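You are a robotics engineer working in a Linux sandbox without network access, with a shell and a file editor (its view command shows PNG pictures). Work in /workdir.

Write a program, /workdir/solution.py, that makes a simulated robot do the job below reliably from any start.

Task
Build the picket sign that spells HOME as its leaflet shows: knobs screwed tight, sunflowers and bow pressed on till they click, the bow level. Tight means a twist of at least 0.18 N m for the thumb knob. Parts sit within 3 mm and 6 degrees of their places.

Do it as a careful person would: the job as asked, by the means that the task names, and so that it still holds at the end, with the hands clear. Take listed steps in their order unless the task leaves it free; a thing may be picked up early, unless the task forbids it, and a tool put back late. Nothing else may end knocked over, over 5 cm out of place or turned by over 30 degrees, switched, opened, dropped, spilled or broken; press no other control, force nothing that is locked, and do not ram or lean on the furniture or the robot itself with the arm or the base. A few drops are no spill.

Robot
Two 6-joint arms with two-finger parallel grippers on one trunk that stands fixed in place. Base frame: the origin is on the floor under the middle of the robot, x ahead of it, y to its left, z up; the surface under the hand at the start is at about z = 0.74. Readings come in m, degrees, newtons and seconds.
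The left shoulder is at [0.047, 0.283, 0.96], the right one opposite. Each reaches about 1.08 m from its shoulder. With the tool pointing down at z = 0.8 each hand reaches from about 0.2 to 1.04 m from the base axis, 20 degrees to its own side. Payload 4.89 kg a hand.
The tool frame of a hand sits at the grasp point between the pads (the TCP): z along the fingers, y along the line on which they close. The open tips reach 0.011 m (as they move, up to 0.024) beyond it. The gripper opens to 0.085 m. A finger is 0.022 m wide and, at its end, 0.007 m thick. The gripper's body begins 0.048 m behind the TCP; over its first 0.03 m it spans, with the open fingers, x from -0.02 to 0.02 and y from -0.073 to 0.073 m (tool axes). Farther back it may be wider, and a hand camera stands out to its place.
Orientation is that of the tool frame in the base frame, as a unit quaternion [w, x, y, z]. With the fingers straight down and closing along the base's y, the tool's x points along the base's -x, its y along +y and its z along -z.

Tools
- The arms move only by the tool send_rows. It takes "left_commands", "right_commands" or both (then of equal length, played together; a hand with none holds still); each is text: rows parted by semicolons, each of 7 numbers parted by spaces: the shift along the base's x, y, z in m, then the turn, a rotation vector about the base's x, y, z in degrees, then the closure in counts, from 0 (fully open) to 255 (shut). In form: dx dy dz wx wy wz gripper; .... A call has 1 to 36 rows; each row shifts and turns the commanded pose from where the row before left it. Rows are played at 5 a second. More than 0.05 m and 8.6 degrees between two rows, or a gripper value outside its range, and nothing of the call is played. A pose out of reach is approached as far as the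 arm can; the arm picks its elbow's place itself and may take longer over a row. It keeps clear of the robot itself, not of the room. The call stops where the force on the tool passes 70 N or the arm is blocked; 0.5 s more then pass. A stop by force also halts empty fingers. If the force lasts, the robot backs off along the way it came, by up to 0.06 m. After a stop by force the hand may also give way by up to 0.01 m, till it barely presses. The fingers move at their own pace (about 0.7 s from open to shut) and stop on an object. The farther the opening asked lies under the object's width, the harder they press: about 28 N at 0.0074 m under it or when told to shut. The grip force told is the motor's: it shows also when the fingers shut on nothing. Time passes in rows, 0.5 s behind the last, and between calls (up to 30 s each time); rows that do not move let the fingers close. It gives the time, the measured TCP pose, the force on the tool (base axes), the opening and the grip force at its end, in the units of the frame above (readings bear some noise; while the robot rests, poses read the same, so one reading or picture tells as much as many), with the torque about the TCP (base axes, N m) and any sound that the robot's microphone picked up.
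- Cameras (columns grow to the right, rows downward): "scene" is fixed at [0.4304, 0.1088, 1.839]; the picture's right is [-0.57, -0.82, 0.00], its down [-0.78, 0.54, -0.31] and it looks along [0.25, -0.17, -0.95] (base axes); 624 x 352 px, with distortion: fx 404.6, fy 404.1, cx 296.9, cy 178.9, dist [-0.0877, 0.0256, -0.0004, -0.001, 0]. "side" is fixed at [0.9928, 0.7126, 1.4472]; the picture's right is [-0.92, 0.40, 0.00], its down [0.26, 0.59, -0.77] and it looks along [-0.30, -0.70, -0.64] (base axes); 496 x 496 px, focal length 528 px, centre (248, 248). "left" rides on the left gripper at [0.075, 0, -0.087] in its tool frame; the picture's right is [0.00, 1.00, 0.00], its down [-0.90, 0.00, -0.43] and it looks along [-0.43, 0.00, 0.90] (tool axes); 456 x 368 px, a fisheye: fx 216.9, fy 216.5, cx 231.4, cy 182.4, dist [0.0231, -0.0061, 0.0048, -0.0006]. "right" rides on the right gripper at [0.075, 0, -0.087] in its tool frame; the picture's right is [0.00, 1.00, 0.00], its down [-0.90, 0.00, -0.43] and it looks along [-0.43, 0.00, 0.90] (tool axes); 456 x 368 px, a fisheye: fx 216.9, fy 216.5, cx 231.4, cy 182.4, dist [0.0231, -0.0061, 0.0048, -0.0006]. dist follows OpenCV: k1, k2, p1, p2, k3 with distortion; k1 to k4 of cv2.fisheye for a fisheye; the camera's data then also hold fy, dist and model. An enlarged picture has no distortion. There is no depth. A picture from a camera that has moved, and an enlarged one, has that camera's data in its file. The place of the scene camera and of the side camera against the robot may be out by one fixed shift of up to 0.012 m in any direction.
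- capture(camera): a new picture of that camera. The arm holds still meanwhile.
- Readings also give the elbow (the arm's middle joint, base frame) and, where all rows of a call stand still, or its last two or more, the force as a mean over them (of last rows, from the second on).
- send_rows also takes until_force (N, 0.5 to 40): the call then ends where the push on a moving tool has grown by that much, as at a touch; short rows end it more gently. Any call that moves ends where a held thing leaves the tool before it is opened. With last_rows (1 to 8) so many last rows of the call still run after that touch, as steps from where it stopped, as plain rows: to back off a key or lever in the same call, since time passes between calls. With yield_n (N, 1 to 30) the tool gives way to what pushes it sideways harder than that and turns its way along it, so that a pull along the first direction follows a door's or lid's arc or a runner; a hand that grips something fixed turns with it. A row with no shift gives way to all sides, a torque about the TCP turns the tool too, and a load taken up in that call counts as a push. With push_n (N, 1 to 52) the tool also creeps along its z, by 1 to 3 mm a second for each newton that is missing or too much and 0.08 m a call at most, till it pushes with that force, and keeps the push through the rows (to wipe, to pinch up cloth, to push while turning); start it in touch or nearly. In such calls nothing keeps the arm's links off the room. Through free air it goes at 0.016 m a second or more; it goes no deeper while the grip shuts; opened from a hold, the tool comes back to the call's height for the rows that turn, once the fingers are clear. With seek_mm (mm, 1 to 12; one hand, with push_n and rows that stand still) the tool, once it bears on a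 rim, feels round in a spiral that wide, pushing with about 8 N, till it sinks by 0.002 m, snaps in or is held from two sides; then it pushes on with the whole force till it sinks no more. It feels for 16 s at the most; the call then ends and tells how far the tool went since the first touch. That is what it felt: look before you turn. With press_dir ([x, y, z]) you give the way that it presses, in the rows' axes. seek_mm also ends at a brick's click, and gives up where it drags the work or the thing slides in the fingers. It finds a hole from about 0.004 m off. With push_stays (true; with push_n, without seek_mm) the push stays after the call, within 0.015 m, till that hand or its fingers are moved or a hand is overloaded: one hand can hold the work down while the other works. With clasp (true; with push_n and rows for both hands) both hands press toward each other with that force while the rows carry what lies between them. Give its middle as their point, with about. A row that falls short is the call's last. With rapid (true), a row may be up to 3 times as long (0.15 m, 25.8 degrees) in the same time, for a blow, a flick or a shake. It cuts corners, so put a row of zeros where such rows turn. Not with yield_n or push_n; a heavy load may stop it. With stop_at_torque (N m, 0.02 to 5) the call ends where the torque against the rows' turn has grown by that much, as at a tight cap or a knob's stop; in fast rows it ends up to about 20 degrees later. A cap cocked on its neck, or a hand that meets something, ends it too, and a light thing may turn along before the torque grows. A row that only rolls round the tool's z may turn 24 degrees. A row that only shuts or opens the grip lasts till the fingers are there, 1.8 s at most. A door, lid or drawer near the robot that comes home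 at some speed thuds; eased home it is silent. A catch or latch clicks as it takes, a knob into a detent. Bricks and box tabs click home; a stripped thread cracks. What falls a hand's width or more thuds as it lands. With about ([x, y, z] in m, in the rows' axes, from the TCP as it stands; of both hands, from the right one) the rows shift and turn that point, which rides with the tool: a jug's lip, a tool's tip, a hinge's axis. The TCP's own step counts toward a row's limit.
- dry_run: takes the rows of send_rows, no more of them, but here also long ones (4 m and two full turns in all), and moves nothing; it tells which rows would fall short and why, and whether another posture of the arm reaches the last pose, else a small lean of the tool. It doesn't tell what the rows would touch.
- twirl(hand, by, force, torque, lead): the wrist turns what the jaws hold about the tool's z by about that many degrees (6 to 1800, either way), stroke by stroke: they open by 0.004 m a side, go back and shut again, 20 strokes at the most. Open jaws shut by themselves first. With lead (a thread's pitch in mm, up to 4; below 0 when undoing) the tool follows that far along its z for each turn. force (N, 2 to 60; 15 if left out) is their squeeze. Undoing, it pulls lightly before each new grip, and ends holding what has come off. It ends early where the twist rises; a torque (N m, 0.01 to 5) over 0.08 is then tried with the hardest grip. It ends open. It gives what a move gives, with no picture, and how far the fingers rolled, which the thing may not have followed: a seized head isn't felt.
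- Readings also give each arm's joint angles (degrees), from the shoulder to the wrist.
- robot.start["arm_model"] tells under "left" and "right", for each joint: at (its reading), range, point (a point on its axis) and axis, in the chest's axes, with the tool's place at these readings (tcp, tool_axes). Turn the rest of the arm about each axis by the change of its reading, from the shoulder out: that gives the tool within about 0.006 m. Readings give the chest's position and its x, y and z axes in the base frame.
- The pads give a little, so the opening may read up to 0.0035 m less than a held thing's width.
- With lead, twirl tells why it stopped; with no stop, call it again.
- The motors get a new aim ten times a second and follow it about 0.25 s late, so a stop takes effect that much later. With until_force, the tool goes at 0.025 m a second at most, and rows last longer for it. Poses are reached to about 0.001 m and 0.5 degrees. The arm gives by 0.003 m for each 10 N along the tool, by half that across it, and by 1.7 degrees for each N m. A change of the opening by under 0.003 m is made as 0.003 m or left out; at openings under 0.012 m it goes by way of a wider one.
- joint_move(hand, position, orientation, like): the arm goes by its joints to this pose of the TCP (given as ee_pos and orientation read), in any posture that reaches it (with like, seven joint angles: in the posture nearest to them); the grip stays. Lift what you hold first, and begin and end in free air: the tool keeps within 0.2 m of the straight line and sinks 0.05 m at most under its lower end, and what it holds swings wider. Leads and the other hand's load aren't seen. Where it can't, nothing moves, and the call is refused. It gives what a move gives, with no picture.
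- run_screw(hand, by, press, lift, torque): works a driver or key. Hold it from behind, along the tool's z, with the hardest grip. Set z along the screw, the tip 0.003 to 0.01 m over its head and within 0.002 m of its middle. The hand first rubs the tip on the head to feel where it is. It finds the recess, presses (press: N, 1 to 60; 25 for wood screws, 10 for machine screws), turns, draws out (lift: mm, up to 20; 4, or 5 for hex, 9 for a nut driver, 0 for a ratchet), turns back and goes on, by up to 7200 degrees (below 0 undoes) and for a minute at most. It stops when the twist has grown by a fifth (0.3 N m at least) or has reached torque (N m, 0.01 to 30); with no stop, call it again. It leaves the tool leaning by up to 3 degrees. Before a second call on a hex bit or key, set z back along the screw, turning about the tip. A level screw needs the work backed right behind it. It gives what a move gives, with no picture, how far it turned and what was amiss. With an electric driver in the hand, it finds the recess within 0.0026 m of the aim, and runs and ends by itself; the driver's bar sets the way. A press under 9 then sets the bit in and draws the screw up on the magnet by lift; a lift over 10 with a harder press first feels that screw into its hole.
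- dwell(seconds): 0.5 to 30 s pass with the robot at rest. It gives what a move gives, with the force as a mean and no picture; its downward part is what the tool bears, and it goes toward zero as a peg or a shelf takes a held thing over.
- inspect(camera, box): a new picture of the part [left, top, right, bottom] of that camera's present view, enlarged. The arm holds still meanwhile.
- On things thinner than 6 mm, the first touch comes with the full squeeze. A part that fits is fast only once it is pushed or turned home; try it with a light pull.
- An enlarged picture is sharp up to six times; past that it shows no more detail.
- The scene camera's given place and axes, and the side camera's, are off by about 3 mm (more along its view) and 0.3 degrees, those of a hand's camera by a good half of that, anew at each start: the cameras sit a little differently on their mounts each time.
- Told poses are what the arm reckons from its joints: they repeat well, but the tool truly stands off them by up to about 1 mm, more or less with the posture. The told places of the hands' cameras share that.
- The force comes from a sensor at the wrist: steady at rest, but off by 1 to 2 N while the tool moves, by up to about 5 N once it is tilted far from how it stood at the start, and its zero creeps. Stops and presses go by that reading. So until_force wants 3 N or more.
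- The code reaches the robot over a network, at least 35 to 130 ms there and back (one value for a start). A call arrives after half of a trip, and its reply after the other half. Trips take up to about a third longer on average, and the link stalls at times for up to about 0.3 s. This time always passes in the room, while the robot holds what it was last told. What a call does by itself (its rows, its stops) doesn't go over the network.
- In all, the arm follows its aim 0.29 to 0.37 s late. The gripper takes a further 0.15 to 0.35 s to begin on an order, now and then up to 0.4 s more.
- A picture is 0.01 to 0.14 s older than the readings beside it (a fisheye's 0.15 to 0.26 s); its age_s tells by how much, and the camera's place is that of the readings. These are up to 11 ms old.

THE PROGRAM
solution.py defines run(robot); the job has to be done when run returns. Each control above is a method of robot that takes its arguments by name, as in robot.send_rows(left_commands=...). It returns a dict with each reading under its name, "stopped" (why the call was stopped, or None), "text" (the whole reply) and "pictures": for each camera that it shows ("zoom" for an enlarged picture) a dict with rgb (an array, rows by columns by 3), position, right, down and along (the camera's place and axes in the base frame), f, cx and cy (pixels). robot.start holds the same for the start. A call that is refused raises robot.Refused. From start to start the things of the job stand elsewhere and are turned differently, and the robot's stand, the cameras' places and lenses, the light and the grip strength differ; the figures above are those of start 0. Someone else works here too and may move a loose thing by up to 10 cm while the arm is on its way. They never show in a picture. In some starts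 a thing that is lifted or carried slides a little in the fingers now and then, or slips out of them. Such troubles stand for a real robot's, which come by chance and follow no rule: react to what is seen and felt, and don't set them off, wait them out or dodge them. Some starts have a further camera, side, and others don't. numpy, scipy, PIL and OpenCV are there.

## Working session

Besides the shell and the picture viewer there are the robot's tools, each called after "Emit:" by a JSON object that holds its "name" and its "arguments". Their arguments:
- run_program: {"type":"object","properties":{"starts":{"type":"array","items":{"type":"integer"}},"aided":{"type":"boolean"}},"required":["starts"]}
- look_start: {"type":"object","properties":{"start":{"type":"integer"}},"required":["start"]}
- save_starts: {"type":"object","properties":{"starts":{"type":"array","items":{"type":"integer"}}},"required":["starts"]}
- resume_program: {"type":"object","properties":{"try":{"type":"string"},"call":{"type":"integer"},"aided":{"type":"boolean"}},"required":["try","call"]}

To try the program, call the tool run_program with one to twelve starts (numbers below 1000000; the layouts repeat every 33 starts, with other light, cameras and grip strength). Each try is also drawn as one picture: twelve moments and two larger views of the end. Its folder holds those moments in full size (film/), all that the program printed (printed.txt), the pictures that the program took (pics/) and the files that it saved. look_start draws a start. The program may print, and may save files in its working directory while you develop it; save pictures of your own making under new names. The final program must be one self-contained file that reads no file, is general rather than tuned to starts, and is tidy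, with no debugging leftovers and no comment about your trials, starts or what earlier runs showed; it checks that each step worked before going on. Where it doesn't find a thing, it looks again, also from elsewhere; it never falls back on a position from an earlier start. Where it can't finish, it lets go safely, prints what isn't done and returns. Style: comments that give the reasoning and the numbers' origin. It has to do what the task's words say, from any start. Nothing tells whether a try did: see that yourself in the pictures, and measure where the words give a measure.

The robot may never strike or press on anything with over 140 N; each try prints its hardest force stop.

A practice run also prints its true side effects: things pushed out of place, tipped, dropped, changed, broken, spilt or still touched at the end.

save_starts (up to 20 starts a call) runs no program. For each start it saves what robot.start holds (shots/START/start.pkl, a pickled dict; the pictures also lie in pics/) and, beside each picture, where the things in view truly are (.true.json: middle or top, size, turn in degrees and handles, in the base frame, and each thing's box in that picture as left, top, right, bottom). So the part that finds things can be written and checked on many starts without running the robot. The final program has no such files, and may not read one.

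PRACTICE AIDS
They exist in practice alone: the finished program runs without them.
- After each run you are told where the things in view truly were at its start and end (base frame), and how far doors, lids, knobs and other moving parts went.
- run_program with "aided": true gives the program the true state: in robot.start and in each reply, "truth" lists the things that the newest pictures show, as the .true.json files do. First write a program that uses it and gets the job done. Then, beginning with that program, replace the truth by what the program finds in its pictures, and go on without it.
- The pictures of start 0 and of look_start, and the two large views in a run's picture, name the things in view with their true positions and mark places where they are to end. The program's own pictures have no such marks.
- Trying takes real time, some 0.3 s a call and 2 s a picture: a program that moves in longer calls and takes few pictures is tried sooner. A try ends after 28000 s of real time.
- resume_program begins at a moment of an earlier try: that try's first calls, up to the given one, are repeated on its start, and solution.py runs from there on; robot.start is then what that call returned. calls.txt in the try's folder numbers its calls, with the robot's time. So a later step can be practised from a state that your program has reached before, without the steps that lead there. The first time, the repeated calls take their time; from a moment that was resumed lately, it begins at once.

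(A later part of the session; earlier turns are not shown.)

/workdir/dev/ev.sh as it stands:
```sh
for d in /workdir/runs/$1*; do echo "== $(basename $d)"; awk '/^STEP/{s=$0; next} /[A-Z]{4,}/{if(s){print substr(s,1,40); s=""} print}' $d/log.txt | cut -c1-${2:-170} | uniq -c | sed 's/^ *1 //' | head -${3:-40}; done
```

Emit:
{"name": "run_program", "arguments": {"starts": [79,80,81,82,83,84,85,100,101,103,105,107]}}

```text
start 79: the program ran to its end; ended at 1870 s after 945 calls; force stops 0; side effects: none; picture: runs/027_start79/film.png
truly, at the start (base frame, m): sign back middle [0.65, -0.015, 0.769], turned -90.0 degrees; white picket middle [0.597, 0.37, 0.765], turned -90.0 degrees; green picket middle [0.597, 0.285, 0.765], turned -90.0 degrees; white picket middle [0.597, -0.315, 0.765], turned -90.0 degrees; green picket middle [0.612, -0.4, 0.765], turned -90.0 degrees; cross rail middle [0.497, -0.015, 0.761], turned -90.0 degrees; cross rail middle [0.8, -0.015, 0.761], turned -90.0 degrees; letter h plaque middle [0.78, 0.29, 0.757], turned 64.0 degrees; wreath plaque middle [0.83, 0.37, 0.764], turned -96.0 degrees; letter m plaque middle [0.8, -0.211, 0.757], turned -153.0 degrees; letter e plaque middle [0.82, -0.37, 0.757], turned -92.0 degrees; thumb knob middle [0.456, 0.328, 0.753], turned -96.0 degrees; sunflower button middle [0.631, 0.219, 0.759], turned -152.0 degrees; thumb knob middle [0.568, 0.158, 0.758], turned -100.0 degrees; sunflower button middle [0.705, 0.195, 0.759], turned -90.0 degrees; thumb knob middle [0.5, -0.197, 0.758], turned -167.0 degrees
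truly, at the end (base frame, m): sign back middle [0.648, -0.013, 0.769], turned -90.0 degrees; white picket middle [0.646, 0.085, 0.771], turned -90.0 degrees; green picket middle [0.646, 0.019, 0.771], turned -90.0 degrees; white picket middle [0.646, -0.046, 0.771], turned -90.0 degrees; green picket middle [0.646, -0.112, 0.771], turned -90.0 degrees; cross rail middle [0.573, -0.014, 0.776], turned -90.0 degrees; cross rail middle [0.696, -0.013, 0.776], turned -90.0 degrees; letter h plaque middle [0.635, 0.085, 0.78], turned 90.0 degrees; wreath plaque middle [0.635, 0.02, 0.788], turned -90.0 degrees; letter m plaque middle [0.635, -0.046, 0.78], turned -90.0 degrees; letter e plaque middle [0.634, -0.112, 0.78], turned -90.0 degrees; thumb knob middle [0.572, 0.086, 0.79], turned 167.0 degrees; sunflower button middle [0.572, 0.02, 0.792], turned -152.0 degrees; thumb knob middle [0.696, 0.086, 0.79], turned -118.0 degrees; sunflower button middle [0.696, 0.02, 0.792], turned -77.0 degrees; thumb knob middle [0.573, -0.112, 0.79], turned 173.0 degrees
The sign is finished.

start 80: the program ran to its end; ended at 1784 s after 805 calls; force stops 0; side effects: none; picture: runs/027_start80/film.png
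truly, at the start (base frame, m): sign back middle [0.55, 0.035, 0.769], turned -90.0 degrees; white picket middle [0.497, 0.42, 0.765], turned -90.0 degrees; green picket middle [0.497, 0.335, 0.765], turned -90.0 degrees; white picket middle [0.497, -0.265, 0.765], turned -90.0 degrees; green picket middle [0.51, -0.354, 0.765], turned -96.0 degrees; cross rail middle [0.397, 0.035, 0.761], turned -90.0 degrees; cross rail middle [0.7, 0.035, 0.761], turned -90.0 degrees; letter h plaque middle [0.721, 0.333, 0.757], turned 2.0 degrees; wreath plaque middle [0.701, 0.423, 0.765], turned -143.0 degrees; letter m plaque middle [0.68, -0.394, 0.757], turned -115.0 degrees; letter e plaque middle [0.709, -0.268, 0.757], turned 51.0 degrees; thumb knob middle [0.375, 0.278, 0.758], turned -127.0 degrees; sunflower button middle [0.381, 0.203, 0.759], turned 90.0 degrees; thumb knob middle [0.485, 0.278, 0.758], turned -172.0 degrees; sunflower button middle [0.597, 0.224, 0.759], turned -96.0 degrees; thumb knob middle [0.378, -0.17, 0.758], turned -149.0 degrees
truly, at the end (base frame, m): sign back middle [0.549, 0.037, 0.769], turned -90.0 degrees; white picket middle [0.547, 0.137, 0.771], turned -90.0 degrees; green picket middle [0.547, 0.07, 0.771], turned -90.0 degrees; white picket middle [0.547, 0.005, 0.771], turned -90.0 degrees; green picket middle [0.547, -0.061, 0.771], turned -90.0 degrees; cross rail middle [0.473, 0.038, 0.776], turned -90.0 degrees; cross rail middle [0.598, 0.037, 0.776], turned -90.0 degrees; letter h plaque middle [0.536, 0.137, 0.78], turned 90.0 degrees; wreath plaque middle [0.536, 0.07, 0.788], turned -91.0 degrees; letter m plaque middle [0.536, 0.005, 0.78], turned -90.0 degrees; letter e plaque middle [0.536, -0.061, 0.78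], turned -90.0 degrees; thumb knob middle [0.473, 0.136, 0.79], turned -149.0 degrees; sunflower button middle [0.473, 0.07, 0.792], turned 90.0 degrees; thumb knob middle [0.597, 0.136, 0.79], turned 167.0 degrees; sunflower button middle [0.597, 0.07, 0.792], turned -96.0 degrees; thumb knob middle [0.473, -0.062, 0.79], turned -174.0 degrees
The sign is finished.

start 81: the program ran to its end; ended at 1826 s after 812 calls; force stops 0; side effects: none; picture: runs/027_start81/film.png
truly, at the start (base frame, m): sign back middle [0.75, -0.015, 0.769], turned -90.0 degrees; white picket middle [0.696, 0.37, 0.765], turned -90.0 degrees; green picket middle [0.696, 0.285, 0.765], turned -90.0 degrees; white picket middle [0.697, -0.315, 0.765], turned -90.0 degrees; green picket middle [0.697, -0.4, 0.765], turned -90.0 degrees; cross rail middle [0.597, -0.015, 0.761], turned -90.0 degrees; cross rail middle [0.9, -0.015, 0.761], turned -90.0 degrees; letter h plaque middle [0.87, 0.285, 0.757], turned -90.0 degrees; wreath plaque middle [0.908, 0.384, 0.765], turned -44.0 degrees; letter m plaque middle [1.031, -0.39, 0.748], turned -17.0 degrees; letter e plaque middle [0.911, -0.325, 0.757], turned -58.0 degrees; thumb knob middle [0.574, 0.184, 0.758], turned -172.0 degrees; sunflower button middle [0.738, 0.214, 0.759], turned 149.0 degrees; thumb knob middle [0.663, 0.219, 0.758], turned -119.0 degrees; sunflower button middle [0.805, 0.195, 0.759], turned -90.0 degrees; thumb knob middle [0.577, -0.204, 0.758], turned 152.0 degrees
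truly, at the end (base frame, m): sign back middle [0.749, -0.014, 0.769], turned -90.0 degrees; white picket middle [0.748, 0.084, 0.771], turned -90.0 degrees; green picket middle [0.748, 0.018, 0.771], turned -90.0 degrees; white picket middle [0.748, -0.048, 0.771], turned -90.0 degrees; green picket middle [0.748, -0.114, 0.771], turned -90.0 degrees; cross rail middle [0.674, -0.014, 0.776], turned -90.0 degrees; cross rail middle [0.798, -0.014, 0.776], turned -90.0 degrees; letter h plaque middle [0.736, 0.084, 0.78], turned -90.0 degrees; wreath plaque middle [0.736, 0.018, 0.788], turned -91.0 degrees; letter m plaque middle [0.736, -0.048, 0.78], turned -90.0 degrees; letter e plaque middle [0.736, -0.114, 0.78], turned -90.0 degrees; thumb knob middle [0.674, 0.085, 0.79], turned 166.0 degrees; sunflower button middle [0.674, 0.019, 0.792], turned 149.0 degrees; thumb knob middle [0.798, 0.085, 0.79], turned -133.0 degrees; sunflower button middle [0.798, 0.019, 0.792], turned -90.0 degrees; thumb knob middle [0.674, -0.113, 0.79], turned 128.0 degrees
The sign is finished.

start 82: the program ran to its end; ended at 1831 s after 856 calls; force stops 0; side effects: none; picture: runs/027_start82/film.png
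truly, at the start (base frame, m): sign back middle [0.7, 0.035, 0.769], turned -90.0 degrees; white picket middle [0.658, 0.435, 0.765], turned -72.0 degrees; green picket middle [0.646, 0.335, 0.765], turned -90.0 degrees; white picket middle [0.647, -0.265, 0.765], turned -90.0 degrees; green picket middle [0.658, -0.388, 0.759], turned 68.0 degrees; cross rail middle [0.547, 0.035, 0.761], turned -90.0 degrees; cross rail middle [0.85, 0.035, 0.761], turned -90.0 degrees; letter h plaque middle [0.82, 0.335, 0.757], turned -90.0 degrees; wreath plaque middle [0.85, 0.435, 0.765], turned 71.0 degrees; letter m plaque middle [0.997, -0.242, 0.748], turned -154.0 degrees; letter e plaque middle [0.82, -0.198, 0.757], turned 73.0 degrees; thumb knob middle [0.572, 0.262, 0.758], turned -36.0 degrees; sunflower button middle [0.686, 0.262, 0.759], turned -84.0 degrees; thumb knob middle [0.625, 0.245, 0.758], turned -90.0 degrees; sunflower button middle [0.755, 0.245, 0.759], turned -90.0 degrees; thumb knob middle [0.533, -0.197, 0.758], turned -78.0 degrees
truly, at the end (base frame, m): sign back middle [0.699, 0.037, 0.769], turned -90.0 degrees; white picket middle [0.697, 0.135, 0.771], turned -90.0 degrees; green picket middle [0.697, 0.07, 0.771], turned -91.0 degrees; white picket middle [0.696, 0.004, 0.771], turned -90.0 degrees; green picket middle [0.697, -0.062, 0.771], turned -90.0 degrees; cross rail middle [0.623, 0.037, 0.776], turned -90.0 degrees; cross rail middle [0.747, 0.037, 0.776], turned -90.0 degrees; letter h plaque middle [0.686, 0.135, 0.78], turned -91.0 degrees; wreath plaque middle [0.685, 0.07, 0.788], turned -90.0 degrees; letter m plaque middle [0.685, 0.004, 0.78], turned -90.0 degrees; letter e plaque middle [0.685, -0.063, 0.78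], turned -90.0 degrees; thumb knob middle [0.624, 0.136, 0.79], turned -58.0 degrees; sunflower button middle [0.623, 0.07, 0.792], turned -84.0 degrees; thumb knob middle [0.748, 0.136, 0.79], turned -111.0 degrees; sunflower button middle [0.747, 0.07, 0.792], turned -91.0 degrees; thumb knob middle [0.623, -0.062, 0.79], turned -106.0 degrees
The sign is finished.

start 83: the program ran to its end; ended at 1825 s after 832 calls; force stops 0; side effects: none; picture: runs/027_start83/film.png
truly, at the start (base frame, m): sign back middle [0.7, -0.015, 0.769], turned -90.0 degrees; white picket middle [0.646, 0.37, 0.765], turned -90.0 degrees; green picket middle [0.646, 0.285, 0.765], turned -90.0 degrees; white picket middle [0.646, -0.315, 0.765], turned -90.0 degrees; green picket middle [0.646, -0.4, 0.765], turned -90.0 degrees; cross rail middle [0.547, -0.015, 0.761], turned -90.0 degrees; cross rail middle [0.85, -0.015, 0.761], turned -90.0 degrees; letter h plaque middle [0.85, 0.27, 0.757], turned -60.0 degrees; wreath plaque middle [0.809, 0.39, 0.765], turned -151.0 degrees; letter m plaque middle [0.992, -0.354, 0.748], turned -7.0 degrees; letter e plaque middle [0.858, -0.322, 0.757], turned 71.0 degrees; thumb knob middle [0.517, 0.225, 0.758], turned -29.0 degrees; sunflower button middle [0.532, 0.16, 0.759], turned 123.0 degrees; thumb knob middle [0.582, 0.228, 0.758], turned -123.0 degrees; sunflower button middle [0.739, 0.203, 0.759], turned 9.0 degrees; thumb knob middle [0.559, -0.192, 0.758], turned -67.0 degrees
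truly, at the end (base frame, m): sign back middle [0.699, -0.015, 0.769], turned -90.0 degrees; white picket middle [0.699, 0.084, 0.771], turned -90.0 degrees; green picket middle [0.698, 0.018, 0.771], turned -91.0 degrees; white picket middle [0.697, -0.047, 0.771], turned -90.0 degrees; green picket middle [0.697, -0.114, 0.771], turned -90.0 degrees; cross rail middle [0.624, -0.014, 0.776], turned -90.0 degrees; cross rail middle [0.748, -0.015, 0.776], turned -90.0 degrees; letter h plaque middle [0.687, 0.084, 0.78], turned -90.0 degrees; wreath plaque middle [0.686, 0.018, 0.788], turned -90.0 degrees; letter m plaque middle [0.686, -0.048, 0.78], turned -90.0 degrees; letter e plaque middle [0.685, -0.113, 0.78], turned -90.0 degrees; thumb knob middle [0.625, 0.085, 0.79], turned -52.0 degrees; sunflower button middle [0.624, 0.019, 0.792], turned 123.0 degrees; thumb knob middle [0.749, 0.084, 0.79], turned -146.0 degrees; sunflower button middle [0.748, 0.018, 0.792], turned 9.0 degrees; thumb knob middle [0.623, -0.113, 0.79], turned -87.0 degrees
The sign is finished.

start 84: the program ran to its end; ended at 1808 s after 852 calls; force stops 0; side effects: none; picture: runs/027_start84/film.png
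truly, at the start (base frame, m): sign back middle [0.75, -0.115, 0.769], turned -90.0 degrees; white picket middle [0.696, 0.27, 0.765], turned -90.0 degrees; green picket middle [0.696, 0.185, 0.765], turned -90.0 degrees; white picket middle [0.697, -0.415, 0.765], turned -90.0 degrees; green picket middle [0.697, -0.5, 0.765], turned -90.0 degrees; cross rail middle [0.597, -0.115, 0.761], turned -90.0 degrees; cross rail middle [0.9, -0.115, 0.761], turned -90.0 degrees; letter h plaque middle [0.927, 0.165, 0.757], turned -161.0 degrees; wreath plaque middle [0.911, 0.278, 0.765], turned -109.0 degrees; letter m plaque middle [0.897, -0.535, 0.757], turned 22.0 degrees; letter e plaque middle [1.032, -0.411, 0.748], turned -52.0 degrees; thumb knob middle [0.632, 0.077, 0.758], turned 18.0 degrees; sunflower button middle [0.74, 0.095, 0.759], turned -90.0 degrees; thumb knob middle [0.689, 0.123, 0.758], turned 148.0 degrees; sunflower button middle [0.805, 0.095, 0.759], turned -90.0 degrees; thumb knob middle [0.634, -0.351, 0.758], turned 70.0 degrees
truly, at the end (base frame, m): sign back middle [0.75, -0.112, 0.769], turned -90.0 degrees; white picket middle [0.749, -0.013, 0.771], turned -90.0 degrees; green picket middle [0.748, -0.08, 0.771], turned -90.0 degrees; white picket middle [0.748, -0.145, 0.771], turned -90.0 degrees; green picket middle [0.748, -0.211, 0.771], turned -90.0 degrees; cross rail middle [0.675, -0.111, 0.776], turned -90.0 degrees; cross rail middle [0.799, -0.112, 0.776], turned -90.0 degrees; letter h plaque middle [0.738, -0.013, 0.78], turned -91.0 degrees; wreath plaque middle [0.736, -0.08, 0.788], turned -90.0 degrees; letter m plaque middle [0.737, -0.145, 0.78], turned -90.0 degrees; letter e plaque middle [0.737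, -0.21, 0.78], turned -90.0 degrees; thumb knob middle [0.675, -0.013, 0.79], turned -8.0 degrees; sunflower button middle [0.675, -0.079, 0.792], turned -91.0 degrees; thumb knob middle [0.799, -0.013, 0.79], turned 127.0 degrees; sunflower button middle [0.799, -0.079, 0.792], turned -90.0 degrees; thumb knob middle [0.798, -0.211, 0.79], turned 44.0 degrees
The sign is finished.

start 85: the program ran to its end; ended at 1824 s after 817 calls; force stops 0; side effects: none; picture: runs/027_start85/film.png
truly, at the start (base frame, m): sign back middle [0.7, -0.065, 0.769], turned -90.0 degrees; white picket middle [0.646, 0.32, 0.765], turned -90.0 degrees; green picket middle [0.646, 0.235, 0.765], turned -90.0 degrees; white picket middle [0.647, -0.365, 0.765], turned -90.0 degrees; green picket middle [0.647, -0.45, 0.765], turned -90.0 degrees; cross rail middle [0.547, -0.065, 0.761], turned -90.0 degrees; cross rail middle [0.85, -0.065, 0.761], turned -90.0 degrees; letter h plaque middle [0.82, 0.235, 0.757], turned -90.0 degrees; wreath plaque middle [0.855, 0.33, 0.765], turned 73.0 degrees; letter m plaque middle [0.842, -0.417, 0.757], turned -20.0 degrees; letter e plaque middle [0.828, -0.285, 0.757], turned 64.0 degrees; thumb knob middle [0.517, 0.164, 0.758], turned 120.0 degrees; sunflower button middle [0.69, 0.145, 0.759], turned -90.0 degrees; thumb knob middle [0.625, 0.145, 0.758], turned -90.0 degrees; sunflower button middle [0.755, 0.145, 0.759], turned -90.0 degrees; thumb knob middle [0.519, -0.296, 0.758], turned 89.0 degrees
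truly, at the end (base frame, m): sign back middle [0.699, -0.063, 0.769], turned -90.0 degrees; white picket middle [0.699, 0.036, 0.771], turned -90.0 degrees; green picket middle [0.698, -0.03, 0.771], turned -91.0 degrees; white picket middle [0.697, -0.096, 0.771], turned -90.0 degrees; green picket middle [0.697, -0.162, 0.771], turned -90.0 degrees; cross rail middle [0.625, -0.063, 0.776], turned -90.0 degrees; cross rail middle [0.748, -0.064, 0.776], turned -91.0 degrees; letter h plaque middle [0.687, 0.036, 0.78], turned -90.0 degrees; wreath plaque middle [0.686, -0.03, 0.788], turned -91.0 degrees; letter m plaque middle [0.686, -0.096, 0.78], turned -90.0 degrees; letter e plaque middle [0.685, -0.163, 0.78], turned -91.0 degrees; thumb knob middle [0.624, 0.036, 0.79], turned 93.0 degrees; sunflower button middle [0.624, -0.03, 0.792], turned -90.0 degrees; thumb knob middle [0.748, 0.035, 0.79], turned -109.0 degrees; sunflower button middle [0.748, -0.031, 0.792], turned -90.0 degrees; thumb knob middle [0.623, -0.162, 0.79], turned 70.0 degrees
The sign is finished.

start 100: the program ran to its end; ended at 1792 s after 845 calls; force stops 0; side effects: none; picture: runs/027_start100/film.png
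truly, at the start (base frame, m): sign back middle [0.647, 0.021, 0.769], turned -90.0 degrees; white picket middle [0.598, 0.424, 0.765], turned 82.0 degrees; green picket middle [0.607, 0.324, 0.765], turned -98.0 degrees; white picket middle [0.593, -0.279, 0.765], turned -90.0 degrees; green picket middle [0.692, -0.398, 0.761], turned -86.0 degrees; cross rail middle [0.493, 0.021, 0.761], turned -90.0 degrees; cross rail middle [0.796, 0.021, 0.761], turned -90.0 degrees; letter h plaque middle [0.766, 0.321, 0.757], turned -90.0 degrees; wreath plaque middle [0.766, 0.406, 0.765], turned -90.0 degrees; letter m plaque middle [0.869, -0.224, 0.748], turned -88.0 degrees; letter e plaque middle [0.894, -0.36, 0.748], turned 109.0 degrees; thumb knob middle [0.487, 0.191, 0.758], turned -173.0 degrees; sunflower button middle [0.62, 0.203, 0.759], turned 75.0 degrees; thumb knob middle [0.571, 0.231, 0.758], turned -90.0 degrees; sunflower button middle [0.691, 0.247, 0.759], turned -12.0 degrees; thumb knob middle [0.606, -0.174, 0.758], turned 158.0 degrees
truly, at the end (base frame, m): sign back middle [0.645, 0.023, 0.769], turned -90.0 degrees; white picket middle [0.644, 0.122, 0.771], turned -91.0 degrees; green picket middle [0.644, 0.056, 0.771], turned -91.0 degrees; white picket middle [0.643, -0.01, 0.771], turned -90.0 degrees; green picket middle [0.643, -0.076, 0.771], turned -91.0 degrees; cross rail middle [0.57, 0.023, 0.776], turned -91.0 degrees; cross rail middle [0.694, 0.022, 0.776], turned -91.0 degrees; letter h plaque middle [0.632, 0.122, 0.78], turned -91.0 degrees; wreath plaque middle [0.632, 0.056, 0.788], turned -91.0 degrees; letter m plaque middle [0.631, -0.01, 0.78], turned -91.0 degrees; letter e plaque middle [0.632, -0.076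, 0.78], turned -90.0 degrees; thumb knob middle [0.57, 0.122, 0.79], turned 165.0 degrees; sunflower button middle [0.694, 0.055, 0.792], turned 75.0 degrees; thumb knob middle [0.694, 0.121, 0.79], turned -104.0 degrees; sunflower button middle [0.57, 0.056, 0.792], turned -13.0 degrees; thumb knob middle [0.693, -0.077, 0.79], turned 133.0 degrees
The sign is finished.

start 101: the program ran to its end; ended at 1919 s after 877 calls; force stops 0; side effects: none; picture: runs/027_start101/film.png
truly, at the start (base frame, m): sign back middle [0.75, -0.065, 0.769], turned -90.0 degrees; white picket middle [0.696, 0.32, 0.765], turned -90.0 degrees; green picket middle [0.696, 0.235, 0.765], turned -90.0 degrees; white picket middle [0.697, -0.365, 0.765], turned -90.0 degrees; green picket middle [0.7, -0.499, 0.759], turned 72.0 degrees; cross rail middle [0.597, -0.065, 0.761], turned -90.0 degrees; cross rail middle [0.9, -0.065, 0.761], turned -90.0 degrees; letter h plaque middle [0.908, 0.228, 0.757], turned -88.0 degrees; wreath plaque middle [0.87, 0.32, 0.765], turned -90.0 degrees; letter m plaque middle [0.933, -0.271, 0.755], turned 177.0 degrees; letter e plaque middle [0.967, -0.376, 0.748], turned 178.0 degrees; thumb knob middle [0.607, 0.126, 0.758], turned -102.0 degrees; sunflower button middle [0.74, 0.145, 0.759], turned -90.0 degrees; thumb knob middle [0.574, 0.173, 0.758], turned -88.0 degrees; sunflower button middle [0.658, 0.141, 0.759], turned 83.0 degrees; thumb knob middle [0.597, -0.26, 0.758], turned -67.0 degrees
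truly, at the end (base frame, m): sign back middle [0.749, -0.063, 0.769], turned -90.0 degrees; white picket middle [0.747, 0.035, 0.771], turned -90.0 degrees; green picket middle [0.747, -0.031, 0.771], turned -90.0 degrees; white picket middle [0.747, -0.096, 0.771], turned -90.0 degrees; green picket middle [0.747, -0.163, 0.771], turned -90.0 degrees; cross rail middle [0.674, -0.064, 0.776], turned -90.0 degrees; cross rail middle [0.798, -0.062, 0.776], turned -90.0 degrees; letter h plaque middle [0.736, 0.036, 0.78], turned -90.0 degrees; wreath plaque middle [0.735, -0.031, 0.788], turned -91.0 degrees; letter m plaque middle [0.736, -0.096, 0.78], turned -90.0 degrees; letter e plaque middle [0.736, -0.163, 0.78], turned -90.0 degrees; thumb knob middle [0.798, 0.036, 0.79], turned -129.0 degrees; sunflower button middle [0.798, -0.03, 0.792], turned -90.0 degrees; thumb knob middle [0.674, 0.036, 0.79], turned -110.0 degrees; sunflower button middle [0.674, -0.03, 0.792], turned 82.0 degrees; thumb knob middle [0.674, -0.162, 0.79], turned -85.0 degrees
The sign is finished.

start 103: the program ran to its end; ended at 1828 s after 889 calls; force stops 0; side effects: none; picture: runs/027_start103/film.png
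truly, at the start (base frame, m): sign back middle [0.7, 0.035, 0.769], turned -90.0 degrees; white picket middle [0.609, 0.431, 0.765], turned 80.0 degrees; green picket middle [0.646, 0.335, 0.765], turned -90.0 degrees; white picket middle [0.703, -0.26, 0.765], turned -103.0 degrees; green picket middle [0.719, -0.37, 0.765], turned -84.0 degrees; cross rail middle [0.547, 0.035, 0.761], turned -90.0 degrees; cross rail middle [0.85, 0.035, 0.761], turned -90.0 degrees; letter h plaque middle [0.82, 0.335, 0.757], turned -90.0 degrees; wreath plaque middle [0.855, 0.42, 0.765], turned -63.0 degrees; letter m plaque middle [0.886, -0.367, 0.755], turned -81.0 degrees; letter e plaque middle [1.026, -0.208, 0.748], turned -26.0 degrees; thumb knob middle [0.557, 0.256, 0.758], turned -2.0 degrees; sunflower button middle [0.696, 0.253, 0.759], turned -4.0 degrees; thumb knob middle [0.55, 0.212, 0.758], turned -26.0 degrees; sunflower button middle [0.755, 0.245, 0.759], turned -90.0 degrees; thumb knob middle [0.523, -0.15, 0.758], turned 71.0 degrees
truly, at the end (base frame, m): sign back middle [0.699, 0.036, 0.769], turned -90.0 degrees; white picket middle [0.698, 0.135, 0.771], turned -90.0 degrees; green picket middle [0.697, 0.069, 0.771], turned -90.0 degrees; white picket middle [0.698, 0.003, 0.771], turned -91.0 degrees; green picket middle [0.697, -0.063, 0.771], turned -90.0 degrees; cross rail middle [0.623, 0.036, 0.776], turned -90.0 degrees; cross rail middle [0.747, 0.036, 0.776], turned -91.0 degrees; letter h plaque middle [0.686, 0.135, 0.78], turned -89.0 degrees; wreath plaque middle [0.685, 0.069, 0.788], turned -90.0 degrees; letter m plaque middle [0.686, 0.003, 0.78], turned -91.0 degrees; letter e plaque middle [0.685, -0.062, 0.78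], turned -90.0 degrees; thumb knob middle [0.624, 0.136, 0.79], turned -33.0 degrees; sunflower button middle [0.624, 0.07, 0.792], turned -4.0 degrees; thumb knob middle [0.748, 0.135, 0.79], turned -41.0 degrees; sunflower button middle [0.748, 0.069, 0.792], turned -91.0 degrees; thumb knob middle [0.623, -0.062, 0.79], turned 47.0 degrees
The sign is finished.

start 105: the program ran to its end; ended at 1919 s after 872 calls; force stops 0; side effects: none; picture: runs/027_start105/film.png
truly, at the start (base frame, m): sign back middle [0.7, -0.015, 0.769], turned -90.0 degrees; white picket middle [0.662, 0.373, 0.765], turned 90.0 degrees; green picket middle [0.646, 0.285, 0.765], turned -90.0 degrees; white picket middle [0.647, -0.315, 0.765], turned -90.0 degrees; green picket middle [0.647, -0.4, 0.765], turned -90.0 degrees; cross rail middle [0.547, -0.015, 0.761], turned -90.0 degrees; cross rail middle [0.85, -0.015, 0.761], turned -90.0 degrees; letter h plaque middle [0.82, 0.285, 0.757], turned -90.0 degrees; wreath plaque middle [0.88, 0.38, 0.764], turned 142.0 degrees; letter m plaque middle [0.823, -0.224, 0.757], turned 152.0 degrees; letter e plaque middle [0.888, -0.424, 0.755], turned 44.0 degrees; thumb knob middle [0.507, 0.278, 0.753], turned 176.0 degrees; sunflower button middle [0.628, 0.171, 0.759], turned 5.0 degrees; thumb knob middle [0.55, 0.228, 0.758], turned 100.0 degrees; sunflower button middle [0.755, 0.195, 0.759], turned -90.0 degrees; thumb knob middle [0.537, -0.206, 0.758], turned 85.0 degrees
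truly, at the end (base frame, m): sign back middle [0.698, -0.014, 0.769], turned -90.0 degrees; white picket middle [0.697, 0.085, 0.771], turned -90.0 degrees; green picket middle [0.697, 0.019, 0.771], turned -90.0 degrees; white picket middle [0.697, -0.047, 0.771], turned -90.0 degrees; green picket middle [0.696, -0.113, 0.771], turned -90.0 degrees; cross rail middle [0.623, -0.013, 0.776], turned -90.0 degrees; cross rail middle [0.748, -0.014, 0.776], turned -90.0 degrees; letter h plaque middle [0.685, 0.085, 0.78], turned -90.0 degrees; wreath plaque middle [0.686, 0.019, 0.788], turned -90.0 degrees; letter m plaque middle [0.823, -0.224, 0.757], turned 152.0 degrees; letter e plaque middle [0.89, -0.424, 0.755], turned 45.0 degrees; thumb knob middle [0.624, 0.086, 0.79], turned 154.0 degrees; sunflower button middle [0.623, 0.02, 0.792], turned 6.0 degrees; thumb knob middle [0.748, 0.085, 0.79], turned 79.0 degrees; sunflower button middle [0.747, 0.019, 0.792], turned -90.0 degrees; thumb knob middle [0.623, -0.112, 0.79], turned 57.0 degrees
Stopped: the wreath wasn't found
Not mounted: wreath, M, E, bow

start 107: the program ran to its end; ended at 2002 s after 959 calls; force stops 0; side effects: none; picture: runs/027_start107/film.png
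truly, at the start (base frame, m): sign back middle [0.8, -0.065, 0.769], turned -90.0 degrees; white picket middle [0.746, 0.32, 0.765], turned -90.0 degrees; green picket middle [0.746, 0.235, 0.765], turned -90.0 degrees; white picket middle [0.747, -0.365, 0.765], turned -90.0 degrees; green picket middle [0.776, -0.49, 0.761], turned -52.0 degrees; cross rail middle [0.647, -0.065, 0.761], turned -90.0 degrees; cross rail middle [0.95, -0.065, 0.761], turned -90.0 degrees; letter h plaque middle [0.921, 0.226, 0.757], turned 9.0 degrees; wreath plaque middle [0.942, 0.311, 0.765], turned 59.0 degrees; letter m plaque middle [0.996, -0.482, 0.754], turned -65.0 degrees; letter e plaque middle [0.958, -0.304, 0.757], turned 94.0 degrees; thumb knob middle [0.721, 0.157, 0.758], turned -65.0 degrees; sunflower button middle [0.79, 0.145, 0.759], turned -90.0 degrees; thumb knob middle [0.606, 0.178, 0.753], turned 134.0 degrees; sunflower button middle [0.855, 0.145, 0.759], turned -90.0 degrees; thumb knob middle [0.617, -0.309, 0.758], turned -115.0 degrees
truly, at the end (base frame, m): sign back middle [0.798, -0.063, 0.769], turned -90.0 degrees; white picket middle [0.797, 0.036, 0.771], turned -90.0 degrees; green picket middle [0.797, -0.03, 0.771], turned -90.0 degrees; white picket middle [0.796, -0.096, 0.771], turned -90.0 degrees; green picket middle [0.795, -0.163, 0.771], turned -90.0 degrees; cross rail middle [0.723, -0.062, 0.776], turned -90.0 degrees; cross rail middle [0.847, -0.064, 0.776], turned -90.0 degrees; letter h plaque middle [0.786, 0.036, 0.78], turned 90.0 degrees; wreath plaque middle [0.785, -0.03, 0.788], turned -90.0 degrees; letter m plaque middle [0.784, -0.096, 0.78], turned -90.0 degrees; letter e plaque middle [0.784, -0.163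, 0.78], turned -90.0 degrees; thumb knob middle [0.847, 0.036, 0.79], turned -84.0 degrees; sunflower button middle [0.723, -0.03, 0.792], turned -81.0 degrees; thumb knob middle [0.723, 0.036, 0.79], turned 156.0 degrees; sunflower button middle [0.847, -0.03, 0.792], turned -89.0 degrees; thumb knob middle [0.722, -0.162, 0.79], turned -136.0 degrees
The sign is finished.
```

```bash
cd /workdir; sed -n '/STEP 15/,$p' runs/027_start105/log.txt | grep -vE "stock .* \[\]" | cut -c1-190 | head -70; dev/ev.sh 027 130 24 | grep -vE "^STEP|PUSHED|DROPPED|MOVED|RESTAGE|^==" | sort | uniq -c
```

```text
STEP 15 wreath (0, 33.0, 9.0) t 1651.2
    refind [(0.78, [5.0, -1.0], 50.0)]
      flat 0.55 [878.8 380.  747.2] tilt 0.1 head 52.16 free 0.78 [877.3 380.6 748. ] tilt 11.7 head 53.14
      wreath [-0.61 -0.58  0.03 -0.5 ]
      flat 0.50 [878.8 380.  747.1] tilt 0.1 head -127.85 free 0.76 [877.  380.6 748.6] tilt 13.0 head -126.63
      shows 215 covered 0.98 share 0.83
      shows 216 covered 0.98 share 0.87
  located wreath [877.  380.6 748.6] tilt 13.0 head -126.63 share 0.76 views 214 
  plan direct left (180, 50, 0, [0.3, -0.4, 1.9]) pitch 0 open 66 cost 3.0 goal [686.1  19.7 772. ] tilt 0.0 head -0.24
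      shows 217 covered 0.97 share 0.89
    refit [877.1 380.6 748.6] tilt 13.3 head -126.62
      shows 218 covered 0.96 share 0.85
    refit [877.2 380.6 748.5] tilt 13.2 head -126.60
    gripped 0.0499 hold [-0.2 -0.7 29.3] tilt 179.5 head 0.09
    in hand 219 shift [-0.01  0.13  0.08] turn [-0.31  0.07 -0.84] share 0.82 w 0.0499
    sign [220] [-0.28 -0.01 -0.2 ] turn 0.08 share 0.77 477
    in hand 221 shift [-0.08  0.05  0.02] turn [-0.13  0.11  0.01] share 0.88 w 0.0499
    host 222 [0.21 0.01 0.  ] share 0.84 164 
    DROPPED at [685.1  19.3 791.1] tilt 0.3 head -0.18 1693.1
    refind []
  MISS 1
    refind []
  MISS 2
  stock plaque [(0.87, [821.0, -224.0], 60.0), (0.78, [883.0, -424.0], 130.0)]
  stock bow [(0.62, [937.0, 218.0], 20.0)]
  stock plaque [(0.87, [821.0, -224.0], 60.0), (0.78, [883.0, -424.0], 130.0)]
  stock bow [(0.62, [937.0, 218.0], 20.0)]
  stock plaque [(0.87, [821.0, -224.0], 60.0), (0.78, [883.0, -424.0], 130.0)]
  stock bow [(0.62, [937.0, 218.0], 20.0)]
    refind []
    refind []
    refind [(0.9, [0.0, 0.0], 60.0)]
      flat 0.82 [ 823.2 -223.4  749. ] tilt 0.3 head 62.42 free 0.85 [ 823.4 -223.3  749.2] tilt 2.2 head 62.56
      letters {'H': 0.73, 'M': 0.94, 'E': 0.2}
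      flat 0.80 [ 823.2 -223.1  749.6] tilt 0.2 head -117.77 free 0.81 [ 823.2 -223.1  749.6] tilt 1.0 head -117.57
      shows 246 covered 0.99 share 0.97
      shows 247 covered 1.00 share 0.94
  located M [ 823.2 -223.1  749.6] tilt 0.2 head -117.77 share 0.80 views 245 
    refind [(0.81, [3.0, 2.0], 130.0)]
      flat 0.53 [ 888.6 -423.1  746.7] tilt 0.2 head 135.47 free 0.80 [ 888.  -423.5  746.4] tilt 10.2 head 134.12
      letters {'H': 0.44, 'M': 0.29, 'E': 0.9}
      flat 0.47 [ 889.7 -423.9  746.2] tilt 0.4 head 135.87 free 0.75 [ 888.  -423.2  747. ] tilt 10.0 head 134.08
      shows 249 covered 0.99 share 0.86
      shows 250 covered 1.00 share 0.91
  located E [ 888.  -423.2  747. ] tilt 10.0 head 134.08 share 0.75 views 248 
  MISS 3
  stock plaque [(0.86, [821.0, -224.0], 60.0), (0.81, [883.0, -424.0], 130.0)]
  stock bow [(0.62, [937.0, 218.0], 20.0)]
  stock plaque [(0.86, [821.0, -224.0], 60.0), (0.81, [883.0, -424.0], 130.0)]
  stock bow [(0.62, [937.0, 218.0], 20.0)]
  stock plaque [(0.86, [821.0, -224.0], 60.0), (0.81, [883.0, -424.0], 130.0)]
  stock bow [(0.62, [937.0, 218.0], 20.0)]
    refind []
    refind []
    refind [(0.9, [0.0, 0.0], 60.0)]
      flat 0.77 [ 822.9 -223.4  749.4] tilt 0.0 head 62.06 free 0.76 [ 823.  -223.5  749.2] tilt 1.4 head 62.19
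      letters {'H': 0.75, 'M': 0.95, 'E': 0.22}
      flat 0.74 [ 822.9 -223.4  749.8] tilt 0.1 head -117.94 free 0.73 [ 822.9 -223.4  749.8] tilt 0.6 head -117.96
      shows 272 covered 0.99 share 0.90
      shows 273 covered 1.00 share 0.95
  located M [ 822.9 -223.4  749.8] tilt 0.1 head -117.94 share 0.74 views 271 
    refind [(0.83, [3.0, 0.0], 130.0)]
      flat 0.54 [ 889.5 -423.8  744.9] tilt 0.1 head 135.75 free 0.78 [ 888.3 -423.5  746.4] tilt 9.4 head 134.07
      letters {'H': 0.41, 'M': 0.26, 'E': 0.9}
      flat 0.48 [ 889.9 -423.4  746.2] tilt 0.5 head 135.16 free 0.72 [ 887.9 -423.5  747.3] tilt 10.3 head 133.81
      shows 275 covered 1.00 share 0.84
      shows 276 covered 1.00 share 0.91
  located E [ 887.9 -423.5  747.3] tilt 10.3 head 133.81 share 0.72 views 274 
  MISS 4
TRACE Traceback (most recent call last):
      1   MISS 1
      1   MISS 2
      1   MISS 3
      1   MISS 4
      1 TRACE Traceback (most recent call last):
```

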